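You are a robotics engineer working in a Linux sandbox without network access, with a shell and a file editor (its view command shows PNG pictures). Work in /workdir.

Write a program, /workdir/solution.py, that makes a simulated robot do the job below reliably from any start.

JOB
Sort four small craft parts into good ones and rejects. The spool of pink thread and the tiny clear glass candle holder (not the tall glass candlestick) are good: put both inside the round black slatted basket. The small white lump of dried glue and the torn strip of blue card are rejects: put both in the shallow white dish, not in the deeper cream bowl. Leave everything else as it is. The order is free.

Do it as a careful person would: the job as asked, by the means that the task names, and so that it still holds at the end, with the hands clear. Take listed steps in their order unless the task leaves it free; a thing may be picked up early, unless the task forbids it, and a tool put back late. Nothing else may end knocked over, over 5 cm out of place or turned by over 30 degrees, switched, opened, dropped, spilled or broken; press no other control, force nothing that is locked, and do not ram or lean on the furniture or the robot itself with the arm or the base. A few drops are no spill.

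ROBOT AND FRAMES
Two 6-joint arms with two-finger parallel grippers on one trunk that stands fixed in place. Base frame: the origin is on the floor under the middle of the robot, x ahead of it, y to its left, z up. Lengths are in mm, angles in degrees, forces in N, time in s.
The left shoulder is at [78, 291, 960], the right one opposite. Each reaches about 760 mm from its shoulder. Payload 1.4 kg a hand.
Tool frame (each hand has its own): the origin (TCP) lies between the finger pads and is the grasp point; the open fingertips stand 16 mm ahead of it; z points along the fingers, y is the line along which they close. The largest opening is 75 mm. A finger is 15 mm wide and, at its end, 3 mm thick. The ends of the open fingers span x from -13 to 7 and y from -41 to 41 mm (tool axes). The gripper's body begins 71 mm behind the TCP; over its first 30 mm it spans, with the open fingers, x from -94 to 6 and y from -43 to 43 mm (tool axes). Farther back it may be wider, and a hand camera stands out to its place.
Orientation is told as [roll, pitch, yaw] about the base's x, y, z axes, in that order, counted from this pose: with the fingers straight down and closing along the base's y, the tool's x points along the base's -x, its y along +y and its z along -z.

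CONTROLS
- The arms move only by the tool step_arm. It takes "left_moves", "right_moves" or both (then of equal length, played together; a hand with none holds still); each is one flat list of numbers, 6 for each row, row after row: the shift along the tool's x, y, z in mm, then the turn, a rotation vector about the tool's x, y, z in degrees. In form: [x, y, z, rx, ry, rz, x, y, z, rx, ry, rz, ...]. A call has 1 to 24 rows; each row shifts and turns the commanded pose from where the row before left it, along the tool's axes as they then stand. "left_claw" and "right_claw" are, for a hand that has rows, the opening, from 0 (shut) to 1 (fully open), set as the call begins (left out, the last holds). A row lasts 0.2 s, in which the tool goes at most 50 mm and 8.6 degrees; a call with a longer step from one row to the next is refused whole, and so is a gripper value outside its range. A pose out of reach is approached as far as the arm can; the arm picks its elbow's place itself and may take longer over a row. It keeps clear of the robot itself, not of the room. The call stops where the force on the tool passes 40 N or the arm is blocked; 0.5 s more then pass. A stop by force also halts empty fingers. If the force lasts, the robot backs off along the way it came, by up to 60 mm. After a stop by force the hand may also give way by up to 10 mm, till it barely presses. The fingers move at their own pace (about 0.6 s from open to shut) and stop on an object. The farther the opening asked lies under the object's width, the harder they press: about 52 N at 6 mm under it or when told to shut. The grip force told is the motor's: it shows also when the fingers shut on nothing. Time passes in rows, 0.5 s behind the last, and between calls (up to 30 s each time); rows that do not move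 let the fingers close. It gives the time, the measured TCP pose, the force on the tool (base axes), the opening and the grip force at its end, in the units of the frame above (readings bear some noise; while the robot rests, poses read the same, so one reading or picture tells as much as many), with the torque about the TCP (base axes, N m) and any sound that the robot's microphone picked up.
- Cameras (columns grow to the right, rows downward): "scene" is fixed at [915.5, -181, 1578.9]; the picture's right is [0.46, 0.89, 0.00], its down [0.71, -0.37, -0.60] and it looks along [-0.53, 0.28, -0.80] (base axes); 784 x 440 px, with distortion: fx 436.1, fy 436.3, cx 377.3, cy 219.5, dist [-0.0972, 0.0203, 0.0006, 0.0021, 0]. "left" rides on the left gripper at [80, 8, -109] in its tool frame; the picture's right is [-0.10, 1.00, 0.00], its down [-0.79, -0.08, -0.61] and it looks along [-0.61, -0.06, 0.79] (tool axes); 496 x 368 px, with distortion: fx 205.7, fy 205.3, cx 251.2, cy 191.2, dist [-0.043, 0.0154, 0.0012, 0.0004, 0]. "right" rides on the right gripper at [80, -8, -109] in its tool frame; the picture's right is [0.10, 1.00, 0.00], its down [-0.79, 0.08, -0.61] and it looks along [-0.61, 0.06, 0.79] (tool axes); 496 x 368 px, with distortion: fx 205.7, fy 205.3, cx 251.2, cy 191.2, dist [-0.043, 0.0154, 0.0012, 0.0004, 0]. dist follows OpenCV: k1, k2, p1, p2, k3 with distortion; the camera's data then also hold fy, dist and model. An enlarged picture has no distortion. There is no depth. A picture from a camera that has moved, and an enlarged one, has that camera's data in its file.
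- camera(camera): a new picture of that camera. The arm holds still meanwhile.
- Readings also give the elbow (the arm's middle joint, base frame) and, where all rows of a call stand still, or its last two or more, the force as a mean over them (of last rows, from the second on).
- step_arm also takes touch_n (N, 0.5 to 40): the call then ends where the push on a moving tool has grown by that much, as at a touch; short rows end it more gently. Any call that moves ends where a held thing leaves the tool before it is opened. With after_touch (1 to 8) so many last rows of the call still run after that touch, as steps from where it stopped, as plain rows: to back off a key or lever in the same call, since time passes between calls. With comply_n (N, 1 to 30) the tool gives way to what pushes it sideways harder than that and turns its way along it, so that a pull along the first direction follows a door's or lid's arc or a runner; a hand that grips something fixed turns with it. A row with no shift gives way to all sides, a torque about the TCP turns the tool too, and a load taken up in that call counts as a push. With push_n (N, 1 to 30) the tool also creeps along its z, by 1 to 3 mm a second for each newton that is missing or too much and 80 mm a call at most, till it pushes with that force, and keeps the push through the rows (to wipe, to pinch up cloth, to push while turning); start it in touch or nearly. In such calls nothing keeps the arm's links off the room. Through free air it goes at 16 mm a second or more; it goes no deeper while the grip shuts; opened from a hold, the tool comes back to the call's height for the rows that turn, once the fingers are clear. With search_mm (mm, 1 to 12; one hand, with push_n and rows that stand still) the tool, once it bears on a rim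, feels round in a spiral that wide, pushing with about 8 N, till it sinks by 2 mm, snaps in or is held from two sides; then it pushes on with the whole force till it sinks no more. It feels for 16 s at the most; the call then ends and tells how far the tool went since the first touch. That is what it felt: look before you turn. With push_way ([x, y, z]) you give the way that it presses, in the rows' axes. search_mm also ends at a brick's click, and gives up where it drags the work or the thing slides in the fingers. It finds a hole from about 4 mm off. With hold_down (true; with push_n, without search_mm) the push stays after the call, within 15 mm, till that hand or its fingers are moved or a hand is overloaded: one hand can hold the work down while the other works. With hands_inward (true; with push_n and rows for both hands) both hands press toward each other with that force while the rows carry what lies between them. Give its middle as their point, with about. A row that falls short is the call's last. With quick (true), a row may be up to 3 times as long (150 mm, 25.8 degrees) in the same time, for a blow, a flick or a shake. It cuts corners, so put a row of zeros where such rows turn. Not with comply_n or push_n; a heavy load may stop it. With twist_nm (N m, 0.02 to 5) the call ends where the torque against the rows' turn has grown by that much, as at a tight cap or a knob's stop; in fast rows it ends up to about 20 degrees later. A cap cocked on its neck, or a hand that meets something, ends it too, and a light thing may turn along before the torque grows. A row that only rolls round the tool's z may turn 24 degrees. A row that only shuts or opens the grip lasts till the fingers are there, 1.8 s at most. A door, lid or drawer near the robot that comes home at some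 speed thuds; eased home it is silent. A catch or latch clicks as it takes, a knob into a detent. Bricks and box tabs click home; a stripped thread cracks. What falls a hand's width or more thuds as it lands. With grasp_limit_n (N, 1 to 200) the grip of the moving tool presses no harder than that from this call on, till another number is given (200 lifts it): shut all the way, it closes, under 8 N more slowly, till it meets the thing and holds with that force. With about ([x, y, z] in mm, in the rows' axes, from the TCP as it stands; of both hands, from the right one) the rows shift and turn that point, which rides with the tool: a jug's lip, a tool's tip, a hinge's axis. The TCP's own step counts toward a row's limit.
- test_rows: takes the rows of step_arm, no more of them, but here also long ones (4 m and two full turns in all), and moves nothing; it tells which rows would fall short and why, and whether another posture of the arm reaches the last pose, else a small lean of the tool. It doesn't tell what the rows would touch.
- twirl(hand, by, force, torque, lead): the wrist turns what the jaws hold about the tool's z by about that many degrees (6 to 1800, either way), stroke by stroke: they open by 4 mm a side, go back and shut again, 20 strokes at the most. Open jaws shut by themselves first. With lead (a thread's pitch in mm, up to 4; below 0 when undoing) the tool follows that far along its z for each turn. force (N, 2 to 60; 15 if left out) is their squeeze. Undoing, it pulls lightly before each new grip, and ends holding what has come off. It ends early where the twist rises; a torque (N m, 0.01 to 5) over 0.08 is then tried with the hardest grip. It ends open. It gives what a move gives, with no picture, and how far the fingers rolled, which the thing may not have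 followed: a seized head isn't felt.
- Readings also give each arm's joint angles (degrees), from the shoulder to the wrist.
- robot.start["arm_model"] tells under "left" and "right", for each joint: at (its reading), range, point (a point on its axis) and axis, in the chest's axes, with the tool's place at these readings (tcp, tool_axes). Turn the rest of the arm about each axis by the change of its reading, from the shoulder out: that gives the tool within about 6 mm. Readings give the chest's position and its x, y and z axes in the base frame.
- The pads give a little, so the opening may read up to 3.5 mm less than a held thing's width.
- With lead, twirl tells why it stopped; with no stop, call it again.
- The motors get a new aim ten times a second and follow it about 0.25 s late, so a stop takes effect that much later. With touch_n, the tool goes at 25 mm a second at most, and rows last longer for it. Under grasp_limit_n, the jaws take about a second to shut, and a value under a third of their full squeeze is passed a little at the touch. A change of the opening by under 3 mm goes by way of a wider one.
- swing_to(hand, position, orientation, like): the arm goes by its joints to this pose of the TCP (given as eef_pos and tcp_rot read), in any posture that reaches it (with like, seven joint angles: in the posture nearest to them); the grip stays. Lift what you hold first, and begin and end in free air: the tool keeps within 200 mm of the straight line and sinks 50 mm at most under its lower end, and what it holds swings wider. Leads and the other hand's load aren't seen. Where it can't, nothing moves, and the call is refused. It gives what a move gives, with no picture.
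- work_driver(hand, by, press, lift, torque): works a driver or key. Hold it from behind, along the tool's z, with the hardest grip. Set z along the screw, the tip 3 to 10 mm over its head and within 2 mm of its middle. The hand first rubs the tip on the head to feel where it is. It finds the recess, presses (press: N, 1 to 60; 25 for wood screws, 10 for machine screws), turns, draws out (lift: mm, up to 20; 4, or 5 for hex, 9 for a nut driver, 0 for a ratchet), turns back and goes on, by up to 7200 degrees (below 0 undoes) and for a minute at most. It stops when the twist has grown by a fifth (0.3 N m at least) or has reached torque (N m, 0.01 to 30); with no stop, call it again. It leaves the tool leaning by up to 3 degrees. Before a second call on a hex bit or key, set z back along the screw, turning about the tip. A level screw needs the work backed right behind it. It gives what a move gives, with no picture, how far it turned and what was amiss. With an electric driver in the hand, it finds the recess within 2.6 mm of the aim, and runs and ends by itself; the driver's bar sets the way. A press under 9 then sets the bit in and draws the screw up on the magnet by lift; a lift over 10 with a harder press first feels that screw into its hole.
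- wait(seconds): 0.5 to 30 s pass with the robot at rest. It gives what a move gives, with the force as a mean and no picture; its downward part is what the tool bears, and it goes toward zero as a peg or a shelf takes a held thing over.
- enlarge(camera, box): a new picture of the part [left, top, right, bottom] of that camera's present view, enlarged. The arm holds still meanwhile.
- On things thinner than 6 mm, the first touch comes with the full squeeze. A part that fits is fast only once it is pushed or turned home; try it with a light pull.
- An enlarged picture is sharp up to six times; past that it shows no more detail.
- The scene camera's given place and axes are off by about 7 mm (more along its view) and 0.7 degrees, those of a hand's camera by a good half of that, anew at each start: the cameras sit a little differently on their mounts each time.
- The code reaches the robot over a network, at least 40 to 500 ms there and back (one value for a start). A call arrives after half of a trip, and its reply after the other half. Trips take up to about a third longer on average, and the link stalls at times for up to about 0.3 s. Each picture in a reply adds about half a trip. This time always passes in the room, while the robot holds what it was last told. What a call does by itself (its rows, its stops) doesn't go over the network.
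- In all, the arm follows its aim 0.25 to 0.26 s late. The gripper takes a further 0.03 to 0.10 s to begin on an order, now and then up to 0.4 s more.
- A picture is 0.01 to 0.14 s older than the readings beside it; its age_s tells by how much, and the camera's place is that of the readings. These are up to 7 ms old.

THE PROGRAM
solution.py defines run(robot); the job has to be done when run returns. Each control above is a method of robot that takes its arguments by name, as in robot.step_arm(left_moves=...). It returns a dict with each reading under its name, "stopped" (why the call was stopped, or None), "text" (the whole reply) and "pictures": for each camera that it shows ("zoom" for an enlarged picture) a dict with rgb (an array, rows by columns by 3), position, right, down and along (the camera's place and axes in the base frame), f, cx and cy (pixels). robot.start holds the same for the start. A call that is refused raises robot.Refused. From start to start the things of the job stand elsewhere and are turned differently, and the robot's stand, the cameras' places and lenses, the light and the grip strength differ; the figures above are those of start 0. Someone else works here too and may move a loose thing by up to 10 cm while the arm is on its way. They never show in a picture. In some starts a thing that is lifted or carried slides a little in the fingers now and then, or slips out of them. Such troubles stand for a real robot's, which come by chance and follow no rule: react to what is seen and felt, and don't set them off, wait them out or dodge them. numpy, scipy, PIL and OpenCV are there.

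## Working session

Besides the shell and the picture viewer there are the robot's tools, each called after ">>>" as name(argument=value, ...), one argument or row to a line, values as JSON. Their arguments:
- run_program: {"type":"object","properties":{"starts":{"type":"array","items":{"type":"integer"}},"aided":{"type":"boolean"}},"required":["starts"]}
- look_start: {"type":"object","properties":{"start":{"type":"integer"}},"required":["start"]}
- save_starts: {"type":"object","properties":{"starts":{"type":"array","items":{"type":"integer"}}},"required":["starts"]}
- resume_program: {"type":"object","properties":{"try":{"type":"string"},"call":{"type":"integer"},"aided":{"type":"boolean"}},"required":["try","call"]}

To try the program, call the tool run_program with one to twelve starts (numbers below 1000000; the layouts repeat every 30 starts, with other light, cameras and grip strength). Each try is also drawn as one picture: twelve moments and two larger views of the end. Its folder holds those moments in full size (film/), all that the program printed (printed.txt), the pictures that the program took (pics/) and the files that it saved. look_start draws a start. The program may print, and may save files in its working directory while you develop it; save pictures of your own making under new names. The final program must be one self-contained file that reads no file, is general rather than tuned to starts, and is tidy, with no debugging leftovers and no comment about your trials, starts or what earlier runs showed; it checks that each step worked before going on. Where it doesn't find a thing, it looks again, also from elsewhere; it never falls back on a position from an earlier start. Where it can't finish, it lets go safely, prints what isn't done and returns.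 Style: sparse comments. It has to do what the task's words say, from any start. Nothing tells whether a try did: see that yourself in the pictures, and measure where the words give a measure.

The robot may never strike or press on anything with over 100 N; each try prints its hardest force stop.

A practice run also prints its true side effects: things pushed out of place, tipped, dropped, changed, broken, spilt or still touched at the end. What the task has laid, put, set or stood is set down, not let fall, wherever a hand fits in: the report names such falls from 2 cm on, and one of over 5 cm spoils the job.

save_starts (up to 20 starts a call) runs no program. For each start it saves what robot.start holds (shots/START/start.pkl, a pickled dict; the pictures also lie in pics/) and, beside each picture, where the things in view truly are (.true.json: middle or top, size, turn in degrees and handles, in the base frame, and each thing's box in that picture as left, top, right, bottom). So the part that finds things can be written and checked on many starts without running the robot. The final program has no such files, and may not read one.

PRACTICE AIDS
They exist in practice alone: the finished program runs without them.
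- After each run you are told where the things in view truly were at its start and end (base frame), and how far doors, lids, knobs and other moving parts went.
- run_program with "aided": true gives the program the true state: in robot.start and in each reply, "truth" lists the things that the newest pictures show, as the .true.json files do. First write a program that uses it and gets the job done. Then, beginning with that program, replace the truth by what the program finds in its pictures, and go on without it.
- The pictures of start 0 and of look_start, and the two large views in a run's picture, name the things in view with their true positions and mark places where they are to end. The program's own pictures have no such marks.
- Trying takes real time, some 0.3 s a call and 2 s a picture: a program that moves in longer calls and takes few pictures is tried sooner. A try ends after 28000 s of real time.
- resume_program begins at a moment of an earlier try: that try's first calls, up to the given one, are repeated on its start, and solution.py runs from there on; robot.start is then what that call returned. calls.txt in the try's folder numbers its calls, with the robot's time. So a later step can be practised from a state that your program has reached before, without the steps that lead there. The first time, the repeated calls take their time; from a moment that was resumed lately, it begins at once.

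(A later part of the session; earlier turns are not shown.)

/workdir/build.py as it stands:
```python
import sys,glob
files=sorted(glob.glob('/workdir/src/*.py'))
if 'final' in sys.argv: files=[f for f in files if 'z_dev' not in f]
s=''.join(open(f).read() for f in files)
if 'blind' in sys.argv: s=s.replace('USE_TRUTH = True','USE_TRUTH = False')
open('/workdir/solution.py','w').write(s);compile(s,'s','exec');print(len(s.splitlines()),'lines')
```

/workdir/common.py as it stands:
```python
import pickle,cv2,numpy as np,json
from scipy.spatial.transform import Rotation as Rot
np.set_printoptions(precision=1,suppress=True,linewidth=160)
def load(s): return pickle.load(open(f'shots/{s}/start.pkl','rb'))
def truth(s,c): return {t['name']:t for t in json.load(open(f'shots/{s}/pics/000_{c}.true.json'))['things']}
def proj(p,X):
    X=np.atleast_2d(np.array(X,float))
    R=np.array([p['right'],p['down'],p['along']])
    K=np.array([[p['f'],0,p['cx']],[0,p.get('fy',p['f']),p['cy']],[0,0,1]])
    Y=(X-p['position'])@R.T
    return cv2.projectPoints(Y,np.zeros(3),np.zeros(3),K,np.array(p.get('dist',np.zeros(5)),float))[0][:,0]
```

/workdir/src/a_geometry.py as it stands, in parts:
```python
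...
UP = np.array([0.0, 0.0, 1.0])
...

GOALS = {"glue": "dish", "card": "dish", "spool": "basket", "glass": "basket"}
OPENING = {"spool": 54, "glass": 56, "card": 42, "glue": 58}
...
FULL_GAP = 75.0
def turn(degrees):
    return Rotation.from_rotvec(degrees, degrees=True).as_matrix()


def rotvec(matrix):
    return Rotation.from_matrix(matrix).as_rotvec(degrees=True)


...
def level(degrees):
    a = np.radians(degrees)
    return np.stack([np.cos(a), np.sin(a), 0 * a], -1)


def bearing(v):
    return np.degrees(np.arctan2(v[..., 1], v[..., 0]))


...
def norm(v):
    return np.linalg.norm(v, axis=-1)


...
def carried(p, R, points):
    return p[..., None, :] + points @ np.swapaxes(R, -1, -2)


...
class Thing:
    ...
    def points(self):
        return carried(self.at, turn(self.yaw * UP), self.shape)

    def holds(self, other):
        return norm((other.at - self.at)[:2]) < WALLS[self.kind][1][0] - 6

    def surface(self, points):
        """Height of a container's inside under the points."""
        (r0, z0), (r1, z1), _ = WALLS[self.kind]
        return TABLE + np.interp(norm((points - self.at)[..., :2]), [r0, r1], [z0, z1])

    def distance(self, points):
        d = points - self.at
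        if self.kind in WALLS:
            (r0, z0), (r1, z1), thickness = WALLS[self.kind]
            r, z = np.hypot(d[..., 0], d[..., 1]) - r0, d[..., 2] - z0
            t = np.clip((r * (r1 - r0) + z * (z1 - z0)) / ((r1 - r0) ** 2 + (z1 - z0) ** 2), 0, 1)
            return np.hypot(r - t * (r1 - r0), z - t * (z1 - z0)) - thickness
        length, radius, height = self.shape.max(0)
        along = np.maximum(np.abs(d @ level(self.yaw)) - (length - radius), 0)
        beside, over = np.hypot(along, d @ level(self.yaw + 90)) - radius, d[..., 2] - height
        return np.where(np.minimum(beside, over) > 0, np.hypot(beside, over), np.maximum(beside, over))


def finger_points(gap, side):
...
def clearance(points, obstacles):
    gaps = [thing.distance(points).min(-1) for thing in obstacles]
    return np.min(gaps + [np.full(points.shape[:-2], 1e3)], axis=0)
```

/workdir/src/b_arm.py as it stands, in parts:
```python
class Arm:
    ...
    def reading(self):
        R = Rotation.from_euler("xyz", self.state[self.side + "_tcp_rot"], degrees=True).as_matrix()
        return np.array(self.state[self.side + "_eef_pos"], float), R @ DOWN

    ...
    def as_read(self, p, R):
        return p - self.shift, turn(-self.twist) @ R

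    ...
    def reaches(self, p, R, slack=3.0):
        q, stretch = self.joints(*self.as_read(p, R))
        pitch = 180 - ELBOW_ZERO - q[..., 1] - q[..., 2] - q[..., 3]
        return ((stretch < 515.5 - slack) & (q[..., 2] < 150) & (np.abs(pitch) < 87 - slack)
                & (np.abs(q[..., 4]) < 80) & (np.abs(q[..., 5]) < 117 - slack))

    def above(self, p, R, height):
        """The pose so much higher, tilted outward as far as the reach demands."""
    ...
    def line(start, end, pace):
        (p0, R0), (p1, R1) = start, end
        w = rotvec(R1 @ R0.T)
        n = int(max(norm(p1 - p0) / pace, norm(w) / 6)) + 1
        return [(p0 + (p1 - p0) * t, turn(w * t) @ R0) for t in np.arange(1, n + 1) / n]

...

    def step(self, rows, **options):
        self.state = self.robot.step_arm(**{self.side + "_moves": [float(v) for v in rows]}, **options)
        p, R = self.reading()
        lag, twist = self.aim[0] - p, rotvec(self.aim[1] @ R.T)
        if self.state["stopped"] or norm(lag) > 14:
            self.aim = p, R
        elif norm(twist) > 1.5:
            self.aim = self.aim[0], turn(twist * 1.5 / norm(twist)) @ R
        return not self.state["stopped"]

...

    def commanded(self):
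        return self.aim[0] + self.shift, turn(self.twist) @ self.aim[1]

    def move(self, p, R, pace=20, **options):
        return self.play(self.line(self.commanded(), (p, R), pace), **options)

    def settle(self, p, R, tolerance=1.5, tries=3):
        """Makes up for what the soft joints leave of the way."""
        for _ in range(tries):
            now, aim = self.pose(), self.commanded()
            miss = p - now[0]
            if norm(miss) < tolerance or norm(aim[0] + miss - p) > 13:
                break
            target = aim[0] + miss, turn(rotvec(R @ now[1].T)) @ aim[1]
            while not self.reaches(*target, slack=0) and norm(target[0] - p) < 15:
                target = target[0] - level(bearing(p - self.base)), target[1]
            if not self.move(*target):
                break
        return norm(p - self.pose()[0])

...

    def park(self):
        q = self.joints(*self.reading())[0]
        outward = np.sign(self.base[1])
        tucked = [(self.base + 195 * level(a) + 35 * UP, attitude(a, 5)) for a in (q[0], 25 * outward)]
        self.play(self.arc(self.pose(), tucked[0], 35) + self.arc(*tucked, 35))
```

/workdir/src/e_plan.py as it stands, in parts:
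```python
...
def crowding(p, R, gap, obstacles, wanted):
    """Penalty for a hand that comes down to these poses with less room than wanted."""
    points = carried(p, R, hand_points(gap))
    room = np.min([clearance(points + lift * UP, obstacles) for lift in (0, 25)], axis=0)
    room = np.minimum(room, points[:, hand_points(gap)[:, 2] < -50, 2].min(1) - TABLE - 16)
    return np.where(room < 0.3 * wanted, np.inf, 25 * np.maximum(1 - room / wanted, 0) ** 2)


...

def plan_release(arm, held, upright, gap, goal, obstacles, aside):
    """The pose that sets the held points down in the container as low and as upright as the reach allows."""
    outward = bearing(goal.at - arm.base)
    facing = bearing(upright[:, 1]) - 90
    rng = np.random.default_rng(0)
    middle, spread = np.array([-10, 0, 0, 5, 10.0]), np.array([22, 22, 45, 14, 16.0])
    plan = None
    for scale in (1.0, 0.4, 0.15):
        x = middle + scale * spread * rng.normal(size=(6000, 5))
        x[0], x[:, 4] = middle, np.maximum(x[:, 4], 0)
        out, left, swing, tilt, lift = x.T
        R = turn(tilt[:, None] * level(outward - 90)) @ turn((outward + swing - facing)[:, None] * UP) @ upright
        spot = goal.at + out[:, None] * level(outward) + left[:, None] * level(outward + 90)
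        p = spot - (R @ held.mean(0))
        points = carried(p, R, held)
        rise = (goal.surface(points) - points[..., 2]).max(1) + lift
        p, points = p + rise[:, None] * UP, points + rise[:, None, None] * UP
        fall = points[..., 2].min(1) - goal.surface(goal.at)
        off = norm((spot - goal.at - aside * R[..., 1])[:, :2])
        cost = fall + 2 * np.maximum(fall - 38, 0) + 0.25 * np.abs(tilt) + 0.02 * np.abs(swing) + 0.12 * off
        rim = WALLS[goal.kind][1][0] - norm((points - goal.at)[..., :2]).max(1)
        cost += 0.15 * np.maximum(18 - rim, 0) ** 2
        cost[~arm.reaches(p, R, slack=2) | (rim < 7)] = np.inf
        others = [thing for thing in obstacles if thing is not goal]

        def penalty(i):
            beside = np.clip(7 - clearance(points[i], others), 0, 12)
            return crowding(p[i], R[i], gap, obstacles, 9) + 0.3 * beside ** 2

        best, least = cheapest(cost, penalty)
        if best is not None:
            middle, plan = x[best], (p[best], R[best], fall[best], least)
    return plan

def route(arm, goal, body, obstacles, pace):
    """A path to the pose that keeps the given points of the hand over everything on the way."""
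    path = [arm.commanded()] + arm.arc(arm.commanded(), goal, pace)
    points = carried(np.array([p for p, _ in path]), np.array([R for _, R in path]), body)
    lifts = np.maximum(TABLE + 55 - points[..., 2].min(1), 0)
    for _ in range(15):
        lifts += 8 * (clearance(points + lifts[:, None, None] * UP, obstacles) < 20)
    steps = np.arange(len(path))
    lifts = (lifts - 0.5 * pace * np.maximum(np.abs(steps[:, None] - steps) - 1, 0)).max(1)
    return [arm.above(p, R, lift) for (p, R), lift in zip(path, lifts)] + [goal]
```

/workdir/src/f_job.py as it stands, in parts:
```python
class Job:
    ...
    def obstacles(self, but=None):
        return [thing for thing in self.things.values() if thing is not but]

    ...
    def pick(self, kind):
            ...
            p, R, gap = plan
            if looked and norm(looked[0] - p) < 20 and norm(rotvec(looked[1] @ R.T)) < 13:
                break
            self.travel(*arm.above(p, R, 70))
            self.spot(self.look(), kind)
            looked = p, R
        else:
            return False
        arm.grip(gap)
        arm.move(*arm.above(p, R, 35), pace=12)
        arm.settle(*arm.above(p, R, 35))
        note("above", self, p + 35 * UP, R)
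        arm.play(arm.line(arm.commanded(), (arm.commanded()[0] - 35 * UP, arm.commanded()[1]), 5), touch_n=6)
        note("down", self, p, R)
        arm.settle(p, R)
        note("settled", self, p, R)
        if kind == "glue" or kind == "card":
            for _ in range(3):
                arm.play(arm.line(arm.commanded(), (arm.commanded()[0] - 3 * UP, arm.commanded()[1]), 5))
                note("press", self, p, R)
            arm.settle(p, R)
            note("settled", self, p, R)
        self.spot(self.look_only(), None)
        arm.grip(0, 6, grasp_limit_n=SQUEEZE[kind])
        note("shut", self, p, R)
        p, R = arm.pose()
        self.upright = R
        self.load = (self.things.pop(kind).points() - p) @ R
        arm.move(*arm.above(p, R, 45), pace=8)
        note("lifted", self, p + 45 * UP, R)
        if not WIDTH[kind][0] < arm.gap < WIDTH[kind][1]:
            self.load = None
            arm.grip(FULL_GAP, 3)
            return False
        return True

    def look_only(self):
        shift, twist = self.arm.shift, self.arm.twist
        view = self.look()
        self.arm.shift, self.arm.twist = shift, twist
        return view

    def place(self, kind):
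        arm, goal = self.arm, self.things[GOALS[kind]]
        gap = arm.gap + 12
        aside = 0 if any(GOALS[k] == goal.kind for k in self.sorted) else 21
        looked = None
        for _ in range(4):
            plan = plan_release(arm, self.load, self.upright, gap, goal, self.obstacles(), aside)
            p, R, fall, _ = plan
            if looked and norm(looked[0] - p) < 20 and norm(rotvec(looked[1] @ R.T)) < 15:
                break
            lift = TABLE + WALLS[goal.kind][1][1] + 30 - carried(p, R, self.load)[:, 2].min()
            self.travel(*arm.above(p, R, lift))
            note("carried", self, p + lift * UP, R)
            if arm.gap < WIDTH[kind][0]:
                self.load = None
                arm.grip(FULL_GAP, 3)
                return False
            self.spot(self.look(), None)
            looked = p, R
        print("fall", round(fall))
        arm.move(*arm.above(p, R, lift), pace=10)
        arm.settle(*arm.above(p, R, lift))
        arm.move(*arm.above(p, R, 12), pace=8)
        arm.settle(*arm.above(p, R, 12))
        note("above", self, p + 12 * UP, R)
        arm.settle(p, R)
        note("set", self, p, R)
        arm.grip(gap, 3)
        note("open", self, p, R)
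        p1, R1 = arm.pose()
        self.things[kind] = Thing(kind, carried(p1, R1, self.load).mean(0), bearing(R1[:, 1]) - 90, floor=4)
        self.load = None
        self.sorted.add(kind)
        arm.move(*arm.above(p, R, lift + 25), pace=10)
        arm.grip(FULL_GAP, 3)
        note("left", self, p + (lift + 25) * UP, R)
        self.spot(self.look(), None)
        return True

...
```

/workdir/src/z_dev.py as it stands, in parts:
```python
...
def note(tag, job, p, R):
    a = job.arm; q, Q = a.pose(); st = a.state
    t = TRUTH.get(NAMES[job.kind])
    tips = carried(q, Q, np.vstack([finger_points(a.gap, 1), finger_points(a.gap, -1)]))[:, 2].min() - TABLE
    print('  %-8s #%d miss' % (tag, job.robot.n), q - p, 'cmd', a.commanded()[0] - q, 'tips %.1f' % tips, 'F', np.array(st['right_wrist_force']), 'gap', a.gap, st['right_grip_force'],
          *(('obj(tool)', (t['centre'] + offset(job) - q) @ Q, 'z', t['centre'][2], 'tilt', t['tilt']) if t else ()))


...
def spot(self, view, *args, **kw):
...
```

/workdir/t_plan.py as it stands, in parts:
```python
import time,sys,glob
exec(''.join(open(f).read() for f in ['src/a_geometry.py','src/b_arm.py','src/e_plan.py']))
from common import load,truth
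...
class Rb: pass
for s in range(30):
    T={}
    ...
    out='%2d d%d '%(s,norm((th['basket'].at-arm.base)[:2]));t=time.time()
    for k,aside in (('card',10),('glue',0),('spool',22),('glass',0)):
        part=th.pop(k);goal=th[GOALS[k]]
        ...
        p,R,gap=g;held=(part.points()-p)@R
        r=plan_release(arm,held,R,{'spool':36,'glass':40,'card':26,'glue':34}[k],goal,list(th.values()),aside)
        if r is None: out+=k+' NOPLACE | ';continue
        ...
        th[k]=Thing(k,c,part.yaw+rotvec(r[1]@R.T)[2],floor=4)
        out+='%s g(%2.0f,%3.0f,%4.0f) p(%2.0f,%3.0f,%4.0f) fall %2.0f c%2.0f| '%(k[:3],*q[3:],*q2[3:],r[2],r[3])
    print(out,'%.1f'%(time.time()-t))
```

```bash
cd /workdir && python3 - <<'EOF'
s=open('src/b_arm.py').read()
i=s.index('    def step(');j=s.index('    def commanded')
s=s[:i]+'''    def step(self, poses, **options):
        """One call through the poses as read; false where it ended early."""
        rows = []
        for (p0, R0), (p1, R1) in zip([self.aim] + poses, poses):
            rows += [*(R0.T @ (p1 - p0)), *rotvec(R0.T @ R1)]
        self.state = self.robot.step_arm(**{self.side + "_moves": [float(v) for v in rows]}, **options)
        ended = bool(self.state["stopped"]) or "out of reach" in self.state["text"]
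        self.aim = self.reading() if ended or norm(poses[-1][0] - self.reading()[0]) > 35 else poses[-1]
        return not ended

    def play(self, path, **options):
        poses = [self.aim]
        for pose in path:
            poses += self.line(poses[-1], self.as_read(*pose), 45)
        return all(self.step(poses[i:i + 24], **options) for i in range(1, len(poses), 24))

'''+s[j:]
i=s.index('    def settle(');j=s.index('    def park')
s=s[:i]+'''    def steer(self, p, R, pace=8):
        """Moves to the pose, allowing for the way the soft joints trail their command at present."""
        now, aim = self.pose(), self.commanded()
        lag, twist = aim[0] - now[0], rotvec(aim[1] @ now[1].T)
        target = p + lag * min(1, 18 / (norm(lag) + 1e-6)), turn(twist * min(1, 2 / (norm(twist) + 1e-6))) @ R
        for _ in range(20):
            if not self.reaches(*target, slack=0):
                target = target[0] - level(bearing(p - self.base)), target[1]
        return self.move(*target, pace=pace)

    def descend(self, p, R, heights):
        """Comes down to the pose in stages, so that the joints' friction never turns round."""
        for height in heights:
            if not self.steer(*self.above(p, R, height)):
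                return False
        miss = self.pose()[0] - p
        return self.steer(p, R) if norm(miss[:2]) > 2 or miss[2] > 2 else True

    def grip(self, gap, rows=1, **options):
        self.step([self.aim] * rows, **{self.side + "_claw": float(np.clip(gap / FULL_GAP, 0, 1))}, **options)

'''+s[j:]
open('src/b_arm.py','w').write(s)
s=open('src/e_plan.py').read()
s=s.replace('''        off = norm((spot - goal.at - aside * R[..., 1])[:, :2])
        cost = fall + 2 * np.maximum(fall - 38, 0) + 0.25 * np.abs(tilt) + 0.02 * np.abs(swing) + 0.12 * off
''','''        sideways = np.abs(((spot - goal.at) * R[..., 1]).sum(1))
        cost = fall + 2 * np.maximum(fall - 32, 0) + 0.25 * np.abs(tilt) + 0.02 * np.abs(swing)
        cost += 0.5 * np.maximum(aside - sideways, 0) + 0.05 * np.hypot(out, left)
''').replace('''            beside = np.clip(7 - clearance(points[i], others), 0, 12)
            return crowding(p[i], R[i], gap, obstacles, 9) + 0.3 * beside ** 2
''','''            inside = np.concatenate([points[i], carried(p[i], R[i], fingers)], axis=1)
            beside = np.clip(6 - clearance(inside, sorted_parts), 0, 12)
            return crowding(p[i], R[i], gap, others, 9 if goal.kind == "basket" else 4) + 0.2 * beside ** 2
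''').replace('''        others = [thing for thing in obstacles if thing is not goal]

''','''
''').replace('''    plan = None
''','''    sorted_parts = [thing for thing in obstacles if thing is not goal and goal.holds(thing)]
    others = [thing for thing in obstacles if thing not in sorted_parts]
    fingers = np.vstack([finger_points(gap, -1), finger_points(gap, 1)])
    aside = 0 if sorted_parts else 16
    plan = None
''').replace("goal, obstacles, aside):","goal, obstacles):").replace("< 20)\n    steps","< 28)\n    steps").replace("TABLE + 55","TABLE + 60")
open('src/e_plan.py','w').write(s)
s=open('t_plan.py').read()
s=s.replace("(('card',10),('glue',0),('spool',22),('glass',0))","[(k,0) for k in sys.argv[1:]]").replace(",aside)",")").replace("{'spool':36,'glass':40,'card':26,'glue':34}","{'spool':37,'glass':40,'card':27,'glue':38}")
s=s.replace("""out+='%s g(%2.0f,%3.0f,%4.0f) p(%2.0f,%3.0f,%4.0f) fall %2.0f c%2.0f| '%(k[:3],*q[3:],*q2[3:],r[2],r[3])""","""o=bearing(goal.at-arm.base);out+='%s t%2.0f r%3.0f (%3.0f,%3.0f) f%2.0f c%2.0f| '%(k[:3],q2[3],q2[5],(c-goal.at)@level(o),(c-goal.at)@level(o+90),r[2],r[3])""").replace("range(30)","[0,2,4,5,8,10,11,18,19,22,24,28,29]")
open('t_plan.py','w').write(s)
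EOF
python3 t_plan.py card glue glass spool;echo; python3 t_plan.py glue card spool glass
```

```text
 0 d670 car t34 r-20 (  2,  5) f 0 c11| glu t29 r 64 ( -2,-22) f 3 c10| gla t51 r -4 ( 29,  7) f 0 c 7| spo t44 r -1 ( -6, -1) f 0 c 1|  1.1
 2 d697 car t20 r 13 (  3, -1) f 1 c11| glu t13 r-73 ( -5, 24) f 7 c13| gla t55 r  7 ( 14, -4) f 7 c19| spo t46 r -1 (-21,  1) f10 c13|  1.4
 4 d623 car t23 r  1 (  2,  1) f 2 c10| glu t15 r 89 (  5,-23) f 6 c15| gla t37 r-10 ( 20, 12) f 0 c 4| spo t30 r -1 (-12, -3) f 0 c 1|  1.0
 5 d615 car t14 r -1 ( -1, -4) f 3 c10| glu t 1 r 85 (  1, 23) f 5 c 8| gla t35 r -8 ( 19, 13) f 0 c 3| spo t30 r -0 (-14, -3) f 0 c 1|  0.9
 8 d712 car t36 r-19 (  2,  6) f 0 c11| glu t29 r 73 (  3,-23) f 2 c10| gla t59 r 10 ( 13, -4) f18 c28| spo t49 r -3 (-24,  2) f15 c19|  1.3
10 d641 car t34 r 29 (  3, -2) f 0 c11| glu t30 r-55 ( -7, 21) f 3 c11| gla t43 r-11 ( 28, 11) f 0 c 4| spo t35 r  1 ( -7, -1) f 0 c 0|  0.9
11 d753 car t30 r 19 (  2, -3) f 0 c11| glu t26 r-66 ( -3, 23) f 3 c10| gla t66 r  3 ( -7, -6) f32 c47| spo t58 r -3 (-31,  4) f28 c34|  1.2
18 d582 car t14 r -1 ( -1, -4) f 3 c10| glu t 3 r-91 (  0, 23) f 7 c11| gla t25 r -1 (  6, 15) f 0 c 1| spo t24 r 14 (-24, -5) f 0 c 2|  0.8
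19 d735 car t36 r-19 (  2,  6) f 0 c11| glu t29 r 68 ( -1,-22) f 1 c10| gla t60 r -8 ( -6, 11) f29 c38| spo t55 r -8 (-31, 10) f27 c33|  1.4
22 d753 car t30 r 19 (  2, -3) f 0 c11| glu t26 r-66 ( -3, 23) f 3 c11| gla t66 r  2 ( -8, -6) f32 c48| spo t59 r -8 (-32, 11) f29 c35|  1.2
24 d754 car t50 r-15 (  2,  8) f 0 c12| glu t45 r 44 ( -7,-23) f 4 c13| gla t65 r  2 (-13, -5) f32 c49| spo t64 r 11 (-25,-23) f32 c44|  1.2
28 d753 car t49 r-13 (  2, 10) f 0 c12| glu t45 r 44 ( -7,-23) f 4 c13| gla t66 r  2 ( -8, -6) f32 c48| spo t59 r -8 (-32, 11) f29 c35|  1.1
29 d765 car t34 r-20 (  2,  5) f 0 c11| glu t27 r 70 ( -0,-21) f 2 c10| gla t68 r -5 (-15, 11) f36 c59| spo t62 r -5 (-31,  9) f30 c37|  1.2

 0 d670 glu t34 r -2 (  0,  5) f 0 c 8| car t45 r-40 ( -4, -4) f 1 c13| spo t52 r -2 ( 29, 15) f 0 c 3| gla t44 r  4 ( -0,  0) f 0 c 5|  1.3
 2 d697 glu t20 r -0 (  2, -5) f 0 c 6| car t47 r-25 ( -5, -6) f 0 c12| spo t56 r  6 ( 16, -6) f 0 c 8| gla t47 r -1 (-16,  0) f20 c22|  1.3
 4 d623 glu t23 r -1 (  1, -5) f 0 c 7| car t53 r-30 ( -6, -8) f 0 c13| spo t33 r  4 (  0, 16) f 0 c 2| gla t37 r-36 ( 27,-20) f 0 c 6|  1.1
 5 d615 glu t20 r -1 (  4,  5) f 0 c 6| car t45 r 12 ( -2,  5) f 0 c10| spo t31 r  1 ( -1, 16) f 0 c 1| gla t35 r-32 ( 26,-18) f 0 c 5|  1.1
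 8 d712 glu t36 r  4 (  0, -5) f 0 c 8| car t50 r 26 ( -4,  5) f 0 c12| spo t59 r -3 ( 12,  4) f 5 c17| gla t49 r  1 (-21,  1) f26 c29|  1.6
10 d641 glu t34 r  3 ( -1,  5) f 0 c 8| car t52 r-23 ( -2, -4) f 3 c13| spo t38 r -1 (  6, 16) f 0 c 2| gla t42 r-43 ( 33,-14) f 0 c 7|  1.1
11 d753 glu t28 r  1 (  0, -5) f 0 c 7| car t50 r 26 ( -4,  5) f 0 c12| spo t63 r -6 (-18, 18) f26 c35| gla t65 r  6 (-10,-13) f32 c45|  1.2
18 d582 glu t20 r -1 (  4,  5) f 0 c 6| car t45 r 12 ( -2,  5) f 0 c10| spo t25 r  2 ( -3,-16) f 0 c 1| gla t27 r 29 ( 24,  9) f 0 c 3|  1.1
19 d735 glu t35 r -2 (  1,  5) f 0 c 8| car t51 r-27 ( -4, -4) f 0 c12| spo t62 r  9 ( -0,-15) f20 c27| gla t54 r -6 (-26,  6) f32 c38|  1.3
22 d753 glu t28 r -1 (  1, -5) f 0 c 7| car t49 r-30 ( -6, -8) f 0 c13| spo t63 r -6 (-17, 17) f26 c35| gla t65 r  7 ( -9,-12) f34 c47|  1.2
24 d754 glu t48 r -6 ( -4,  7) f 0 c10| car t53 r-16 ( -3, -1) f 3 c14| spo t64 r 11 (-25,-23) f32 c44| gla t67 r -1 ( -8,  0) f32 c43|  1.4
28 d753 glu t48 r -4 ( -2,  6) f 0 c10| car t53 r-25 ( -4, -3) f 0 c13| spo t64 r -3 (-15, 17) f28 c35| gla t66 r  9 ( -8,-15) f33 c48|  1.2
29 d765 glu t34 r -2 (  0,  5) f 0 c 8| car t49 r-27 ( -3, -3) f 0 c12| spo t65 r -3 (-25, 16) f32 c39| gla t69 r  2 (-12, -8) f35 c57|  1.4
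```

```bash
cd /workdir && python3 - <<'EOF'
s=open('src/a_geometry.py').read()
s=s.replace('''            return np.hypot(r - t * (r1 - r0), z - t * (z1 - z0)) - thickness
''','''            wall = np.hypot(r - t * (r1 - r0), z - t * (z1 - z0))
            beneath = (z < z1 - z0) & (z * (r1 - r0) < r * (z1 - z0)) & (r > 0)
            return np.where(beneath, np.maximum(r - (r1 - r0), -wall), wall) - thickness
''')
s=s.replace('GOALS = {"glue": "dish", "card": "dish", "spool": "basket", "glass": "basket"}','GOALS = {"card": "dish", "glue": "dish", "glass": "basket", "spool": "basket"}')
open('src/a_geometry.py','w').write(s)
s=open('src/e_plan.py').read()
s=s.replace("0.15 * np.maximum(18 - rim, 0) ** 2","0.2 * np.maximum(14 - rim, 0) ** 2").replace("cost += 0.5 * np.maximum(aside - sideways, 0)","cost += 0.8 * np.maximum(aside - sideways, 0)").replace("0 if sorted_parts else 16","0 if sorted_parts else 12")
open('src/e_plan.py','w').write(s)
EOF
python3 t_plan.py card glue glass spool
```

```text
 0 d670 car t37 r 22 (  6, -9) f 0 c 8| glu t27 r-64 ( -3, 18) f 0 c 7| gla t52 r  4 ( 31, -6) f 0 c 6| spo t45 r  0 ( -4,  0) f 0 c 0|  0.9
 2 d697 car t37 r 23 (  6, -9) f 0 c 8| glu t16 r-74 ( -2, 16) f 0 c 6| gla t56 r  7 ( 20, -6) f10 c18| spo t47 r  0 (-17,  0) f 8 c11|  1.4
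 4 d623 car t42 r 22 (  6, -9) f 0 c 8| glu t22 r-72 ( -1, 17) f 0 c 6| gla t35 r  3 ( 12,-12) f 0 c 2| spo t30 r -9 (-19,  6) f 0 c 1|  0.8
 5 d615 car t14 r -3 ( -2,-11) f 6 c 7| glu t 5 r 80 (  3, 15) f 0 c 3| gla t31 r 10 (  4, 13) f 0 c 2| spo t25 r 18 (-25, -7) f 0 c 3|  1.1
 8 d712 car t44 r 13 (  5,-11) f 0 c 8| glu t30 r-73 (  2, 18) f 0 c 8| gla t60 r 12 ( 15, -8) f19 c27| spo t50 r -5 (-20,  3) f13 c17|  1.1
10 d641 car t49 r 17 (  5,-11) f 1 c 8| glu t28 r-68 ( -0, 18) f 0 c 7| gla t41 r -6 ( 19, 10) f 0 c 3| spo t35 r  2 (-15, -1) f 0 c 1|  0.8
11 d753 car t37 r 23 (  6, -9) f 0 c 8| glu t22 r-69 ( -2, 17) f 0 c 6| gla t65 r  4 ( -9,-12) f32 c46| spo t60 r-10 (-27, 18) f29 c35|  1.2
18 d582 car t14 r -3 ( -2,-11) f 6 c 7| glu t 5 r 82 (  3, 15) f 0 c 4| gla t25 r  1 (  2,-13) f 0 c 1| spo t19 r-39 (-20, 15) f 0 c 2|  0.9
19 d735 car t37 r 22 (  6, -9) f 0 c 8| glu t28 r-63 ( -3, 18) f 0 c 7| gla t62 r -5 ( -1, 13) f30 c36| spo t53 r  1 (-36, -2) f26 c30|  1.3
22 d753 car t37 r 23 (  6, -9) f 0 c 8| glu t20 r-72 ( -2, 16) f 0 c 6| gla t65 r  4 ( -9,-12) f32 c46| spo t60 r-10 (-27, 18) f29 c35|  1.2
24 d754 car t53 r 10 (  4,-12) f 0 c 8| glu t44 r-37 (-15, 21) f 5 c13| gla t65 r  6 (-12,-11) f32 c47| spo t64 r 11 (-25,-23) f32 c44|  1.5
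28 d753 car t49 r-10 ( -0,-12) f 0 c 8| glu t49 r 52 (  7, 15) f 4 c14| gla t64 r  5 (-13,-10) f32 c46| spo t59 r -8 (-32, 11) f29 c35|  1.2
29 d765 car t37 r 22 (  6, -9) f 0 c 8| glu t27 r-64 ( -3, 18) f 0 c 7| gla t68 r -6 (-15, 14) f35 c57| spo t62 r  0 (-32, -0) f30 c37|  1.1
```

```bash
cd /workdir && python3 - <<'EOF'
s=open('src/e_plan.py').read()
s=s.replace("fall = points[..., 2].min(1) - goal.surface(goal.at)","fall = points[..., 2].mean(1) - resting")
s=s.replace("    plan = None\n","    resting = goal.surface(goal.at) + (held @ upright[2]).mean() - (held @ upright[2]).min()\n    plan = None\n")
s=s.replace("np.maximum(fall - 32, 0)","np.maximum(fall - 35, 0)")
open('src/e_plan.py','w').write(s)
s=open('src/f_job.py').read()
i=s.index("        arm.grip(gap)\n");j=s.index("        self.spot(self.look_only(), None)")
s=s[:i]+'''        arm.grip(gap)
        arm.descend(p, R, (40, 20, -2 if kind in ("card", "glue") else 0))
        note("down", self, p, R)
'''+s[j:]
s=s.replace('''        aside = 0 if any(GOALS[k] == goal.kind for k in self.sorted) else 21
''','').replace("self.obstacles(), aside)","self.obstacles())").replace("gap = arm.gap + 12","gap = arm.gap + 10")
i=s.index("        arm.move(*arm.above(p, R, lift), pace=10)");j=s.index('        note("set"')
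s=s[:i]+'''        arm.descend(p + 1.5 * UP, R, (lift - 15, 25, 12, 0) if lift > 50 else (lift - 15, 12, 0))
'''+s[j:]
s=s.replace("arm.move(*arm.above(p, R, 45), pace=8)","arm.move(*arm.above(p, R, 50), pace=8)").replace("+ 30 - carried","+ 40 - carried").replace("lift + 25","lift + 20")
open('src/f_job.py','w').write(s)
EOF
python3 t_plan.py card glue glass spool | tail -6; python3 build.py
```

```text
18 d582 car t15 r -5 ( -2,-12) f 7 c 8| glu t 4 r 80 (  3, 14) f 0 c 3| gla t25 r  1 (  2,-13) f 0 c 1| spo t18 r-42 (-19, 16) f 0 c 2|  1.0
19 d735 car t24 r-76 (-10, -5) f 9 c18| glu t39 r 12 ( 19,  3) f 2 c 7| gla t62 r -6 ( -3, 12) f34 c40| spo t52 r  2 (-37, -3) f27 c32|  1.3
22 d753 car t18 r-74 (-11, -5) f 8 c15| glu t32 r 13 ( 17,  2) f 1 c 4| gla t63 r  8 (-16,-13) f36 c52| spo t59 r -8 (-32, 11) f31 c38|  1.1
24 d754 car t49 r -4 (  2,-11) f15 c23| glu t49 r 52 (  7, 15) f 8 c19| gla t65 r  7 (-11,-11) f35 c51| spo t60 r 20 (-31,-23) f35 c46|  1.5
28 d753 car t35 r-87 (-13, -2) f10 c21| glu t51 r  8 (  9, 10) f 8 c16| gla t65 r  7 (-11,-11) f35 c51| spo t59 r -8 (-32, 11) f32 c38|  1.4
29 d765 car t22 r 83 (-12,  3) f 9 c17| glu t37 r -8 ( 15, -4) f 2 c 6| gla t68 r -6 (-16, 14) f39 c64| spo t61 r  0 (-34,  2) f34 c40|  1.1
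848 lines
```

>>> run_program(
  starts=[2,5,9,22],
  aided=true,
)

```text
start 2: the program ran to its end; ended at 158 s after 97 calls; force stops 0; side effects: none; picture: runs/011_start2/film.png
truly, at the start (base frame, mm): thread spool middle [620.0, 25.0, 771.0], turned -1.0 degrees; round slatted basket middle [737.0, -133.0, 788.0], turned -36.0 degrees; small glass candle holder middle [562.0, -70.0, 764.0], turned 128.0 degrees; dried glue wad middle [374.0, 104.0, 756.0], turned 69.0 degrees; trinket dish middle [512.0, 52.0, 762.0], turned -44.0 degrees; torn card scrap middle [440.0, -98.0, 759.0], turned -23.0 degrees; ring light middle [585.0, 251.0, 955.0], turned -45.0 degrees; ring light key middle [564.0, 238.0, 772.0], slid to -0.0 (shut 0.0, open 2.0)
truly, at the end (base frame, mm): thread spool middle [718.0, -138.0, 775.0], turned -34.0 degrees; round slatted basket middle [737.0, -133.0, 788.0], turned -36.0 degrees; small glass candle holder middle [752.0, -125.0, 768.0], turned 115.0 degrees; dried glue wad middle [510.0, 57.0, 773.0], turned -149.0 degrees; trinket dish middle [512.0, 52.0, 762.0], turned -44.0 degrees; torn card scrap middle [516.0, 43.0, 770.0], turned 19.0 degrees; glued vase middle [325.0, 578.0, 802.0], turned -45.0 degrees; shallow plastic tub middle [344.0, 598.0, 777.0], turned -28.0 degrees; ring light middle [585.0, 251.0, 955.0], turned -45.0 degrees; glue dish middle [211.0, 684.0, 763.0], turned -26.0 degrees; ring light key middle [564.0, 238.0, 772.0], slid to -0.0 (shut 0.0, open 2.0); silver glitter jar lid middle [204.0, 799.0, 866.0], turned -45.0 degrees
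truly, parts that move: ring light key slides from 0 (shut) to 2 (open) mm: -0 at the start, -0 to -0 on the way, -0 at the end
  return _methods._mean(a, axis=axis, dtype=dtype,
  ret = ret.dtype.type(ret / rcount)

start 5: the program ran to its end; ended at 202 s after 103 calls; force stops 0; side effects: none; picture: runs/011_start5/film.png
truly, at the start (base frame, mm): thread spool middle [400.0, -74.0, 771.0], turned -156.0 degrees; round slatted basket middle [653.0, -133.0, 788.0], turned 54.0 degrees; small glass candle holder middle [533.0, 24.0, 764.0], turned 17.0 degrees; dried glue wad middle [282.0, -15.0, 756.0], turned -125.0 degrees; trinket dish middle [395.0, 101.0, 762.0], turned 149.0 degrees; torn card scrap middle [467.0, -153.0, 759.0], turned -171.0 degrees; ring light middle [514.0, 251.0, 955.0], turned -45.0 degrees; ring light key middle [493.0, 238.0, 772.0], slid to -0.0 (shut 0.0, open 2.0); eraser middle [553.0, -231.0, 756.0], turned -45.0 degrees
truly, at the end (base frame, mm): thread spool middle [637.0, -149.0, 775.0], turned -136.0 degrees; round slatted basket middle [653.0, -133.0, 788.0], turned 54.0 degrees; small glass candle holder middle [655.0, -120.0, 768.0], turned 10.0 degrees; dried glue wad middle [390.0, 115.0, 764.0], turned -44.0 degrees; trinket dish middle [395.0, 101.0, 762.0], turned 148.0 degrees; torn card scrap middle [401.0, 92.0, 772.0], turned -136.0 degrees; glued vase middle [254.0, 578.0, 802.0], turned -45.0 degrees; ring light middle [514.0, 251.0, 955.0], turned -45.0 degrees; shallow plastic tub middle [273.0, 598.0, 777.0], turned -28.0 degrees; ring light key middle [493.0, 238.0, 772.0], slid to -0.0 (shut 0.0, open 2.0); brush water cup middle [596.0, 330.0, 793.0], turned -45.0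 degrees; eraser middle [553.0, -231.0, 756.0], turned -45.0 degrees; tripod clamp jaw middle [431.0, 758.0, 1029.0], slid to -0.3 (shut -2.0, open 20.0); bead pack middle [452.0, 661.0, 754.0], turned -68.0 degrees; tripod head middle [449.0, 775.0, 975.0], turned to 0.2 degrees (shut 0.0, open 25.0); silver glitter jar lid middle [133.0, 799.0, 866.0], turned -45.0 degrees
truly, parts that move: ring light key slides from 0 (shut) to 2 (open) mm: -0 at the start, -0 to -0 on the way, -0 at the end; tripod clamp jaw slides from -2 (shut) to 20 (open) mm: -0.3 at the start, -0.3 to -0.3 on the way, -0.3 at the end; tripod head turns from 0 (shut) to 25 (open) degrees: 0.2 at the start, 0.2 to 0.2 on the way, 0.2 at the end

start 9: the program ran to its end; ended at 175 s after 108 calls; force stops 0; side effects: none; picture: runs/011_start9/film.png
truly, at the start (base frame, mm): thread spool middle [496.0, -24.0, 771.0], turned -40.0 degrees; round slatted basket middle [730.0, -69.0, 788.0], turned -45.0 degrees; small glass candle holder middle [442.0, 33.0, 764.0], turned 62.0 degrees; dried glue wad middle [396.0, -45.0, 756.0], turned 81.0 degrees; trinket dish middle [582.0, 80.0, 762.0], turned -45.0 degrees; torn card scrap middle [489.0, -123.0, 759.0], turned -125.0 degrees; ring light middle [585.0, 251.0, 955.0], turned -45.0 degrees; ring light key middle [563.0, 239.0, 772.0], slid to -0.0 (shut 0.0, open 2.0); eraser middle [624.0, -231.0, 756.0], turned -45.0 degrees
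truly, at the end (base frame, mm): thread spool middle [707.0, -75.0, 775.0], turned -63.0 degrees; round slatted basket middle [730.0, -69.0, 788.0], turned -45.0 degrees; small glass candle holder middle [755.0, -76.0, 768.0], turned 54.0 degrees; dried glue wad middle [568.0, 85.0, 766.0], turned 105.0 degrees; trinket dish middle [582.0, 80.0, 762.0], turned -45.0 degrees; torn card scrap middle [586.0, 76.0, 770.0], turned -140.0 degrees; glued vase middle [325.0, 578.0, 802.0], turned -45.0 degrees; shallow plastic tub middle [344.0, 598.0, 777.0], turned -28.0 degrees; ring light middle [585.0, 251.0, 955.0], turned -45.0 degrees; glue dish middle [211.0, 684.0, 763.0], turned -26.0 degrees; ring light key middle [563.0, 239.0, 772.0], slid to -0.0 (shut 0.0, open 2.0)
truly, parts that move: ring light key slides from 0 (shut) to 2 (open) mm: -0 at the start, -0 to -0 on the way, -0 at the end

start 22: the program ran to its end; ended at 156 s after 92 calls; force stops 0; side effects: none; picture: runs/011_start22/film.png
truly, at the start (base frame, mm): thread spool middle [641.0, 18.0, 771.0], turned 64.0 degrees; round slatted basket middle [765.0, -33.0, 788.0], turned -45.0 degrees; small glass candle holder middle [651.0, -109.0, 764.0], turned 67.0 degrees; dried glue wad middle [392.0, 60.0, 756.0], turned -11.0 degrees; trinket dish middle [545.0, 69.0, 762.0], turned -31.0 degrees; torn card scrap middle [514.0, -33.0, 759.0], turned -54.0 degrees; ring light middle [620.0, 286.0, 955.0], turned -45.0 degrees; eraser middle [659.0, -196.0, 756.0], turned -45.0 degrees
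truly, at the end (base frame, mm): thread spool middle [734.0, -35.0, 768.0], turned 94.0 degrees; round slatted basket middle [765.0, -34.0, 788.0], turned -45.0 degrees; small glass candle holder middle [777.0, -38.0, 768.0], turned 68.0 degrees; dried glue wad middle [560.0, 85.0, 767.0], turned -6.0 degrees; trinket dish middle [546.0, 71.0, 762.0], turned -30.0 degrees; torn card scrap middle [543.0, 69.0, 767.0], turned -46.0 degrees; glued vase middle [361.0, 613.0, 802.0], turned -45.0 degrees; shallow plastic tub middle [379.0, 633.0, 777.0], turned -28.0 degrees; ring light middle [620.0, 286.0, 955.0], turned -45.0 degrees; glue dish middle [246.0, 719.0, 763.0], turned -26.0 degrees; ring light key middle [599.0, 274.0, 772.0], slid to -0.0 (shut 0.0, open 2.0)
truly, parts that move: ring light key slides from 0 (shut) to 2 (open) mm: -0 at the start, -0 to -0 on the way, -0 at the end
  return _methods._mean(a, axis=axis, dtype=dtype,
  ret = ret.dtype.type(ret / rcount)
```

```bash
cd /workdir && grep -h -E 'MOVED|STOP|^PICK|fall' runs/011_start{2,5,9,22}/dev.txt | tr '\n' ';' | cut -c1-1800; echo; grep -v look runs/011_start2/dev.txt | cut -c1-175 | head -20; cat > endpics.py <<'EOF'
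import sys,cv2,glob,numpy as np,pickle
exec(open('/workdir/src/a_geometry.py').read()+open('/workdir/src/c_view.py').read())
rows=[]
for r in sys.argv[2:]:
    V=pickle.load(open(f'/workdir/runs/{r}/views.pkl','rb'))
    sel=[V[i] for i in range(1,len(V)) if len(V[i]['sorted'])>len(V[i-1]['sorted'])]
    t=[v['view']['rgb'][:200,48:448,::-1] for v in sel]
    t+=[t[0]*0]*(4-len(t));rows.append(np.hstack(t[:4]))
cv2.imwrite(sys.argv[1],np.vstack(rows))
EOF
python3 endpics.py v/e.png 011_start{2,5,9,22}
```

```text
PICK card 18.0;fall 8;PICK glue 51.4;fall 5;  MOVED torn card scrap [515.0, 48.0, 769.0] [516.0, 43.0, 770.0] call 48;  STOP call 48 stopped in row 2 (right hand): the held thing left the tool; the commanded pose is now the measured one;PICK glass 80.7;fall 12;PICK spool 118.5;fall 15;PICK card 20.7;  STOP call 21 stopped in row 8 (right hand): the held thing left the tool; the commanded pose is now the measured one;PICK card 42.3;fall 7;PICK glue 77.9;fall 5;PICK glass 114.0;fall 0;PICK spool 154.7;fall 0;PICK card 16.4;PICK card 34.5;fall 12;PICK glue 67.4;fall 20;PICK glass 104.5;fall 28;PICK spool 136.2;fall 16;PICK card 17.8;fall 9;  MOVED trinket dish [544.0, 69.0, 762.0] [547.0, 72.0, 762.0] call 27;PICK glue 49.7;fall 1;  MOVED torn card scrap [549.0, 74.0, 767.0] [544.0, 70.0, 767.0] call 46;PICK glass 84.1;fall 39;PICK spool 116.6;fall 32;  MOVED small glass candle holder [763.0, -42.0, 768.0] [777.0, -38.0, 768.0] call 87;

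PICK card 18.0
  down     #17 miss [0.2 0.6 1.2] cmd [-2.3 -0.6 -7.8] tips 2.1 F [-0.7 -0.9  3.5] gap 42.0 0.5 obj(tool) [-0.  -0.6 10.9] z 759.0 tilt 0
  shut     #19 miss [-0.9 -1.1  1.1] cmd [-1.2  1.1 -7.7] tips 2.0 F [-1.5 -1.8  3.3] gap 16.9 4.9 obj(tool) [-0.4  1.5 10.9] z 759.0 tilt 1
  lifted   #20 miss [-3.4 -2.2 -3.6] cmd [3.4 2.2 8.6] tips 43.2 F [ 1.4 -0.2 -1.8] gap 16.9 5.5 obj(tool) [ 0.5  1.7 12. ] z 799.0 tilt 3
  carried  #21 miss [ 1.6 -2.2  3.6] cmd [-1.6  2.2 -3.6] tips 69.3 F [1.5 0.2 1.3] gap 16.9 5.5 obj(tool) [-2.  -1.6 14. ] z 825.0 tilt 9
  carried  #23 miss [-4.   0.9 -6.5] cmd [ 4.  -0.9  6.5] tips 59.8 F [4.5 4.  0.2] gap 16.9 4.7 obj(tool) [ 0.7  4.4 10.4] z 818.0 tilt 5
fall 8
  set      #28 miss [ 0.6  0.3 -0. ] cmd [ 0.7 -2.  -3.2] tips 13.9 F [ 0.3 -0.1  1.4] gap 16.9 4.7 obj(tool) [-4.2  0.5  8.7] z 775.0 tilt 5
  open     #29 miss [ 0.4  0.4 -0. ] cmd [ 0.9 -2.1 -3.2] tips 13.7 F [1.1 1.4 1.6] gap 26.8 0.1 obj(tool) [-1.5  7.7 12.3] z 771.0 tilt 13
  left     #31 miss [-2.3 -1.2 -8.5] cmd [2.3 1.2 8.5] tips 76.1 F [ 6.3  4.  -0.7] gap 75.0 0.0 obj(tool) [20.7  4.7 72.3] z 771.0 tilt 12
PICK glue 51.4
  down     #39 miss [ 0.6  1.2 -1.8] cmd [-2.8 -2.8 -5.6] tips -0.9 F [3.7 6.4 1.7] gap 58.0 0.5 obj(tool) [ 1.3 -1.1 10.8] z 756.0 tilt 19
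  shut     #41 miss [ 0.7 -2.4 -2.6] cmd [-2.9  0.8 -4.8] tips -1.8 F [-0.6 -0.8  1.2] gap 37.8 15.5 obj(tool) [ 1.  -1.4 10.1] z 756.0 tilt 19
  lifted   #42 miss [-2.9 -4.  -6.3] cmd [ 2.9  4.  11.3] tips 36.5 F [ 2.8  2.1 -3. ] gap 37.8 15.5 obj(tool) [ 1.2 -1.2 10.8] z 794.0 tilt 18
  carried  #43 miss [-1.   0.3  4. ] cmd [ 1.  -0.3 -4. ] tips 63.8 F [-8.  -4.8 -0.3] gap 37.8 16.2 obj(tool) [-2.  -3.7 11.2] z 825.0 tilt 25
fall 5
  MOVED torn card scrap [515.0, 48.0, 769.0] [516.0, 43.0, 770.0] call 48
  STOP call 48 stopped in row 2 (right hand): the held thing left the tool; the commanded pose is now the measured one
  set      #48 miss [-5.7 -0.3  6.4] cmd [0. 0. 0.] tips 13.2 F [-13.1  -9.2   1. ] gap 26.6 0.0 obj(tool) [ 9.2 -2.1  6.4] z 773.0 tilt 33
  open     #49 miss [-1.5  1.6 11.8] cmd [-4.2 -1.9 -5.4] tips 17.1 F [2.2 1.6 0.9] gap 47.5 0.0 obj(tool) [12.7  1.2 10.3] z 773.0 tilt 33
```

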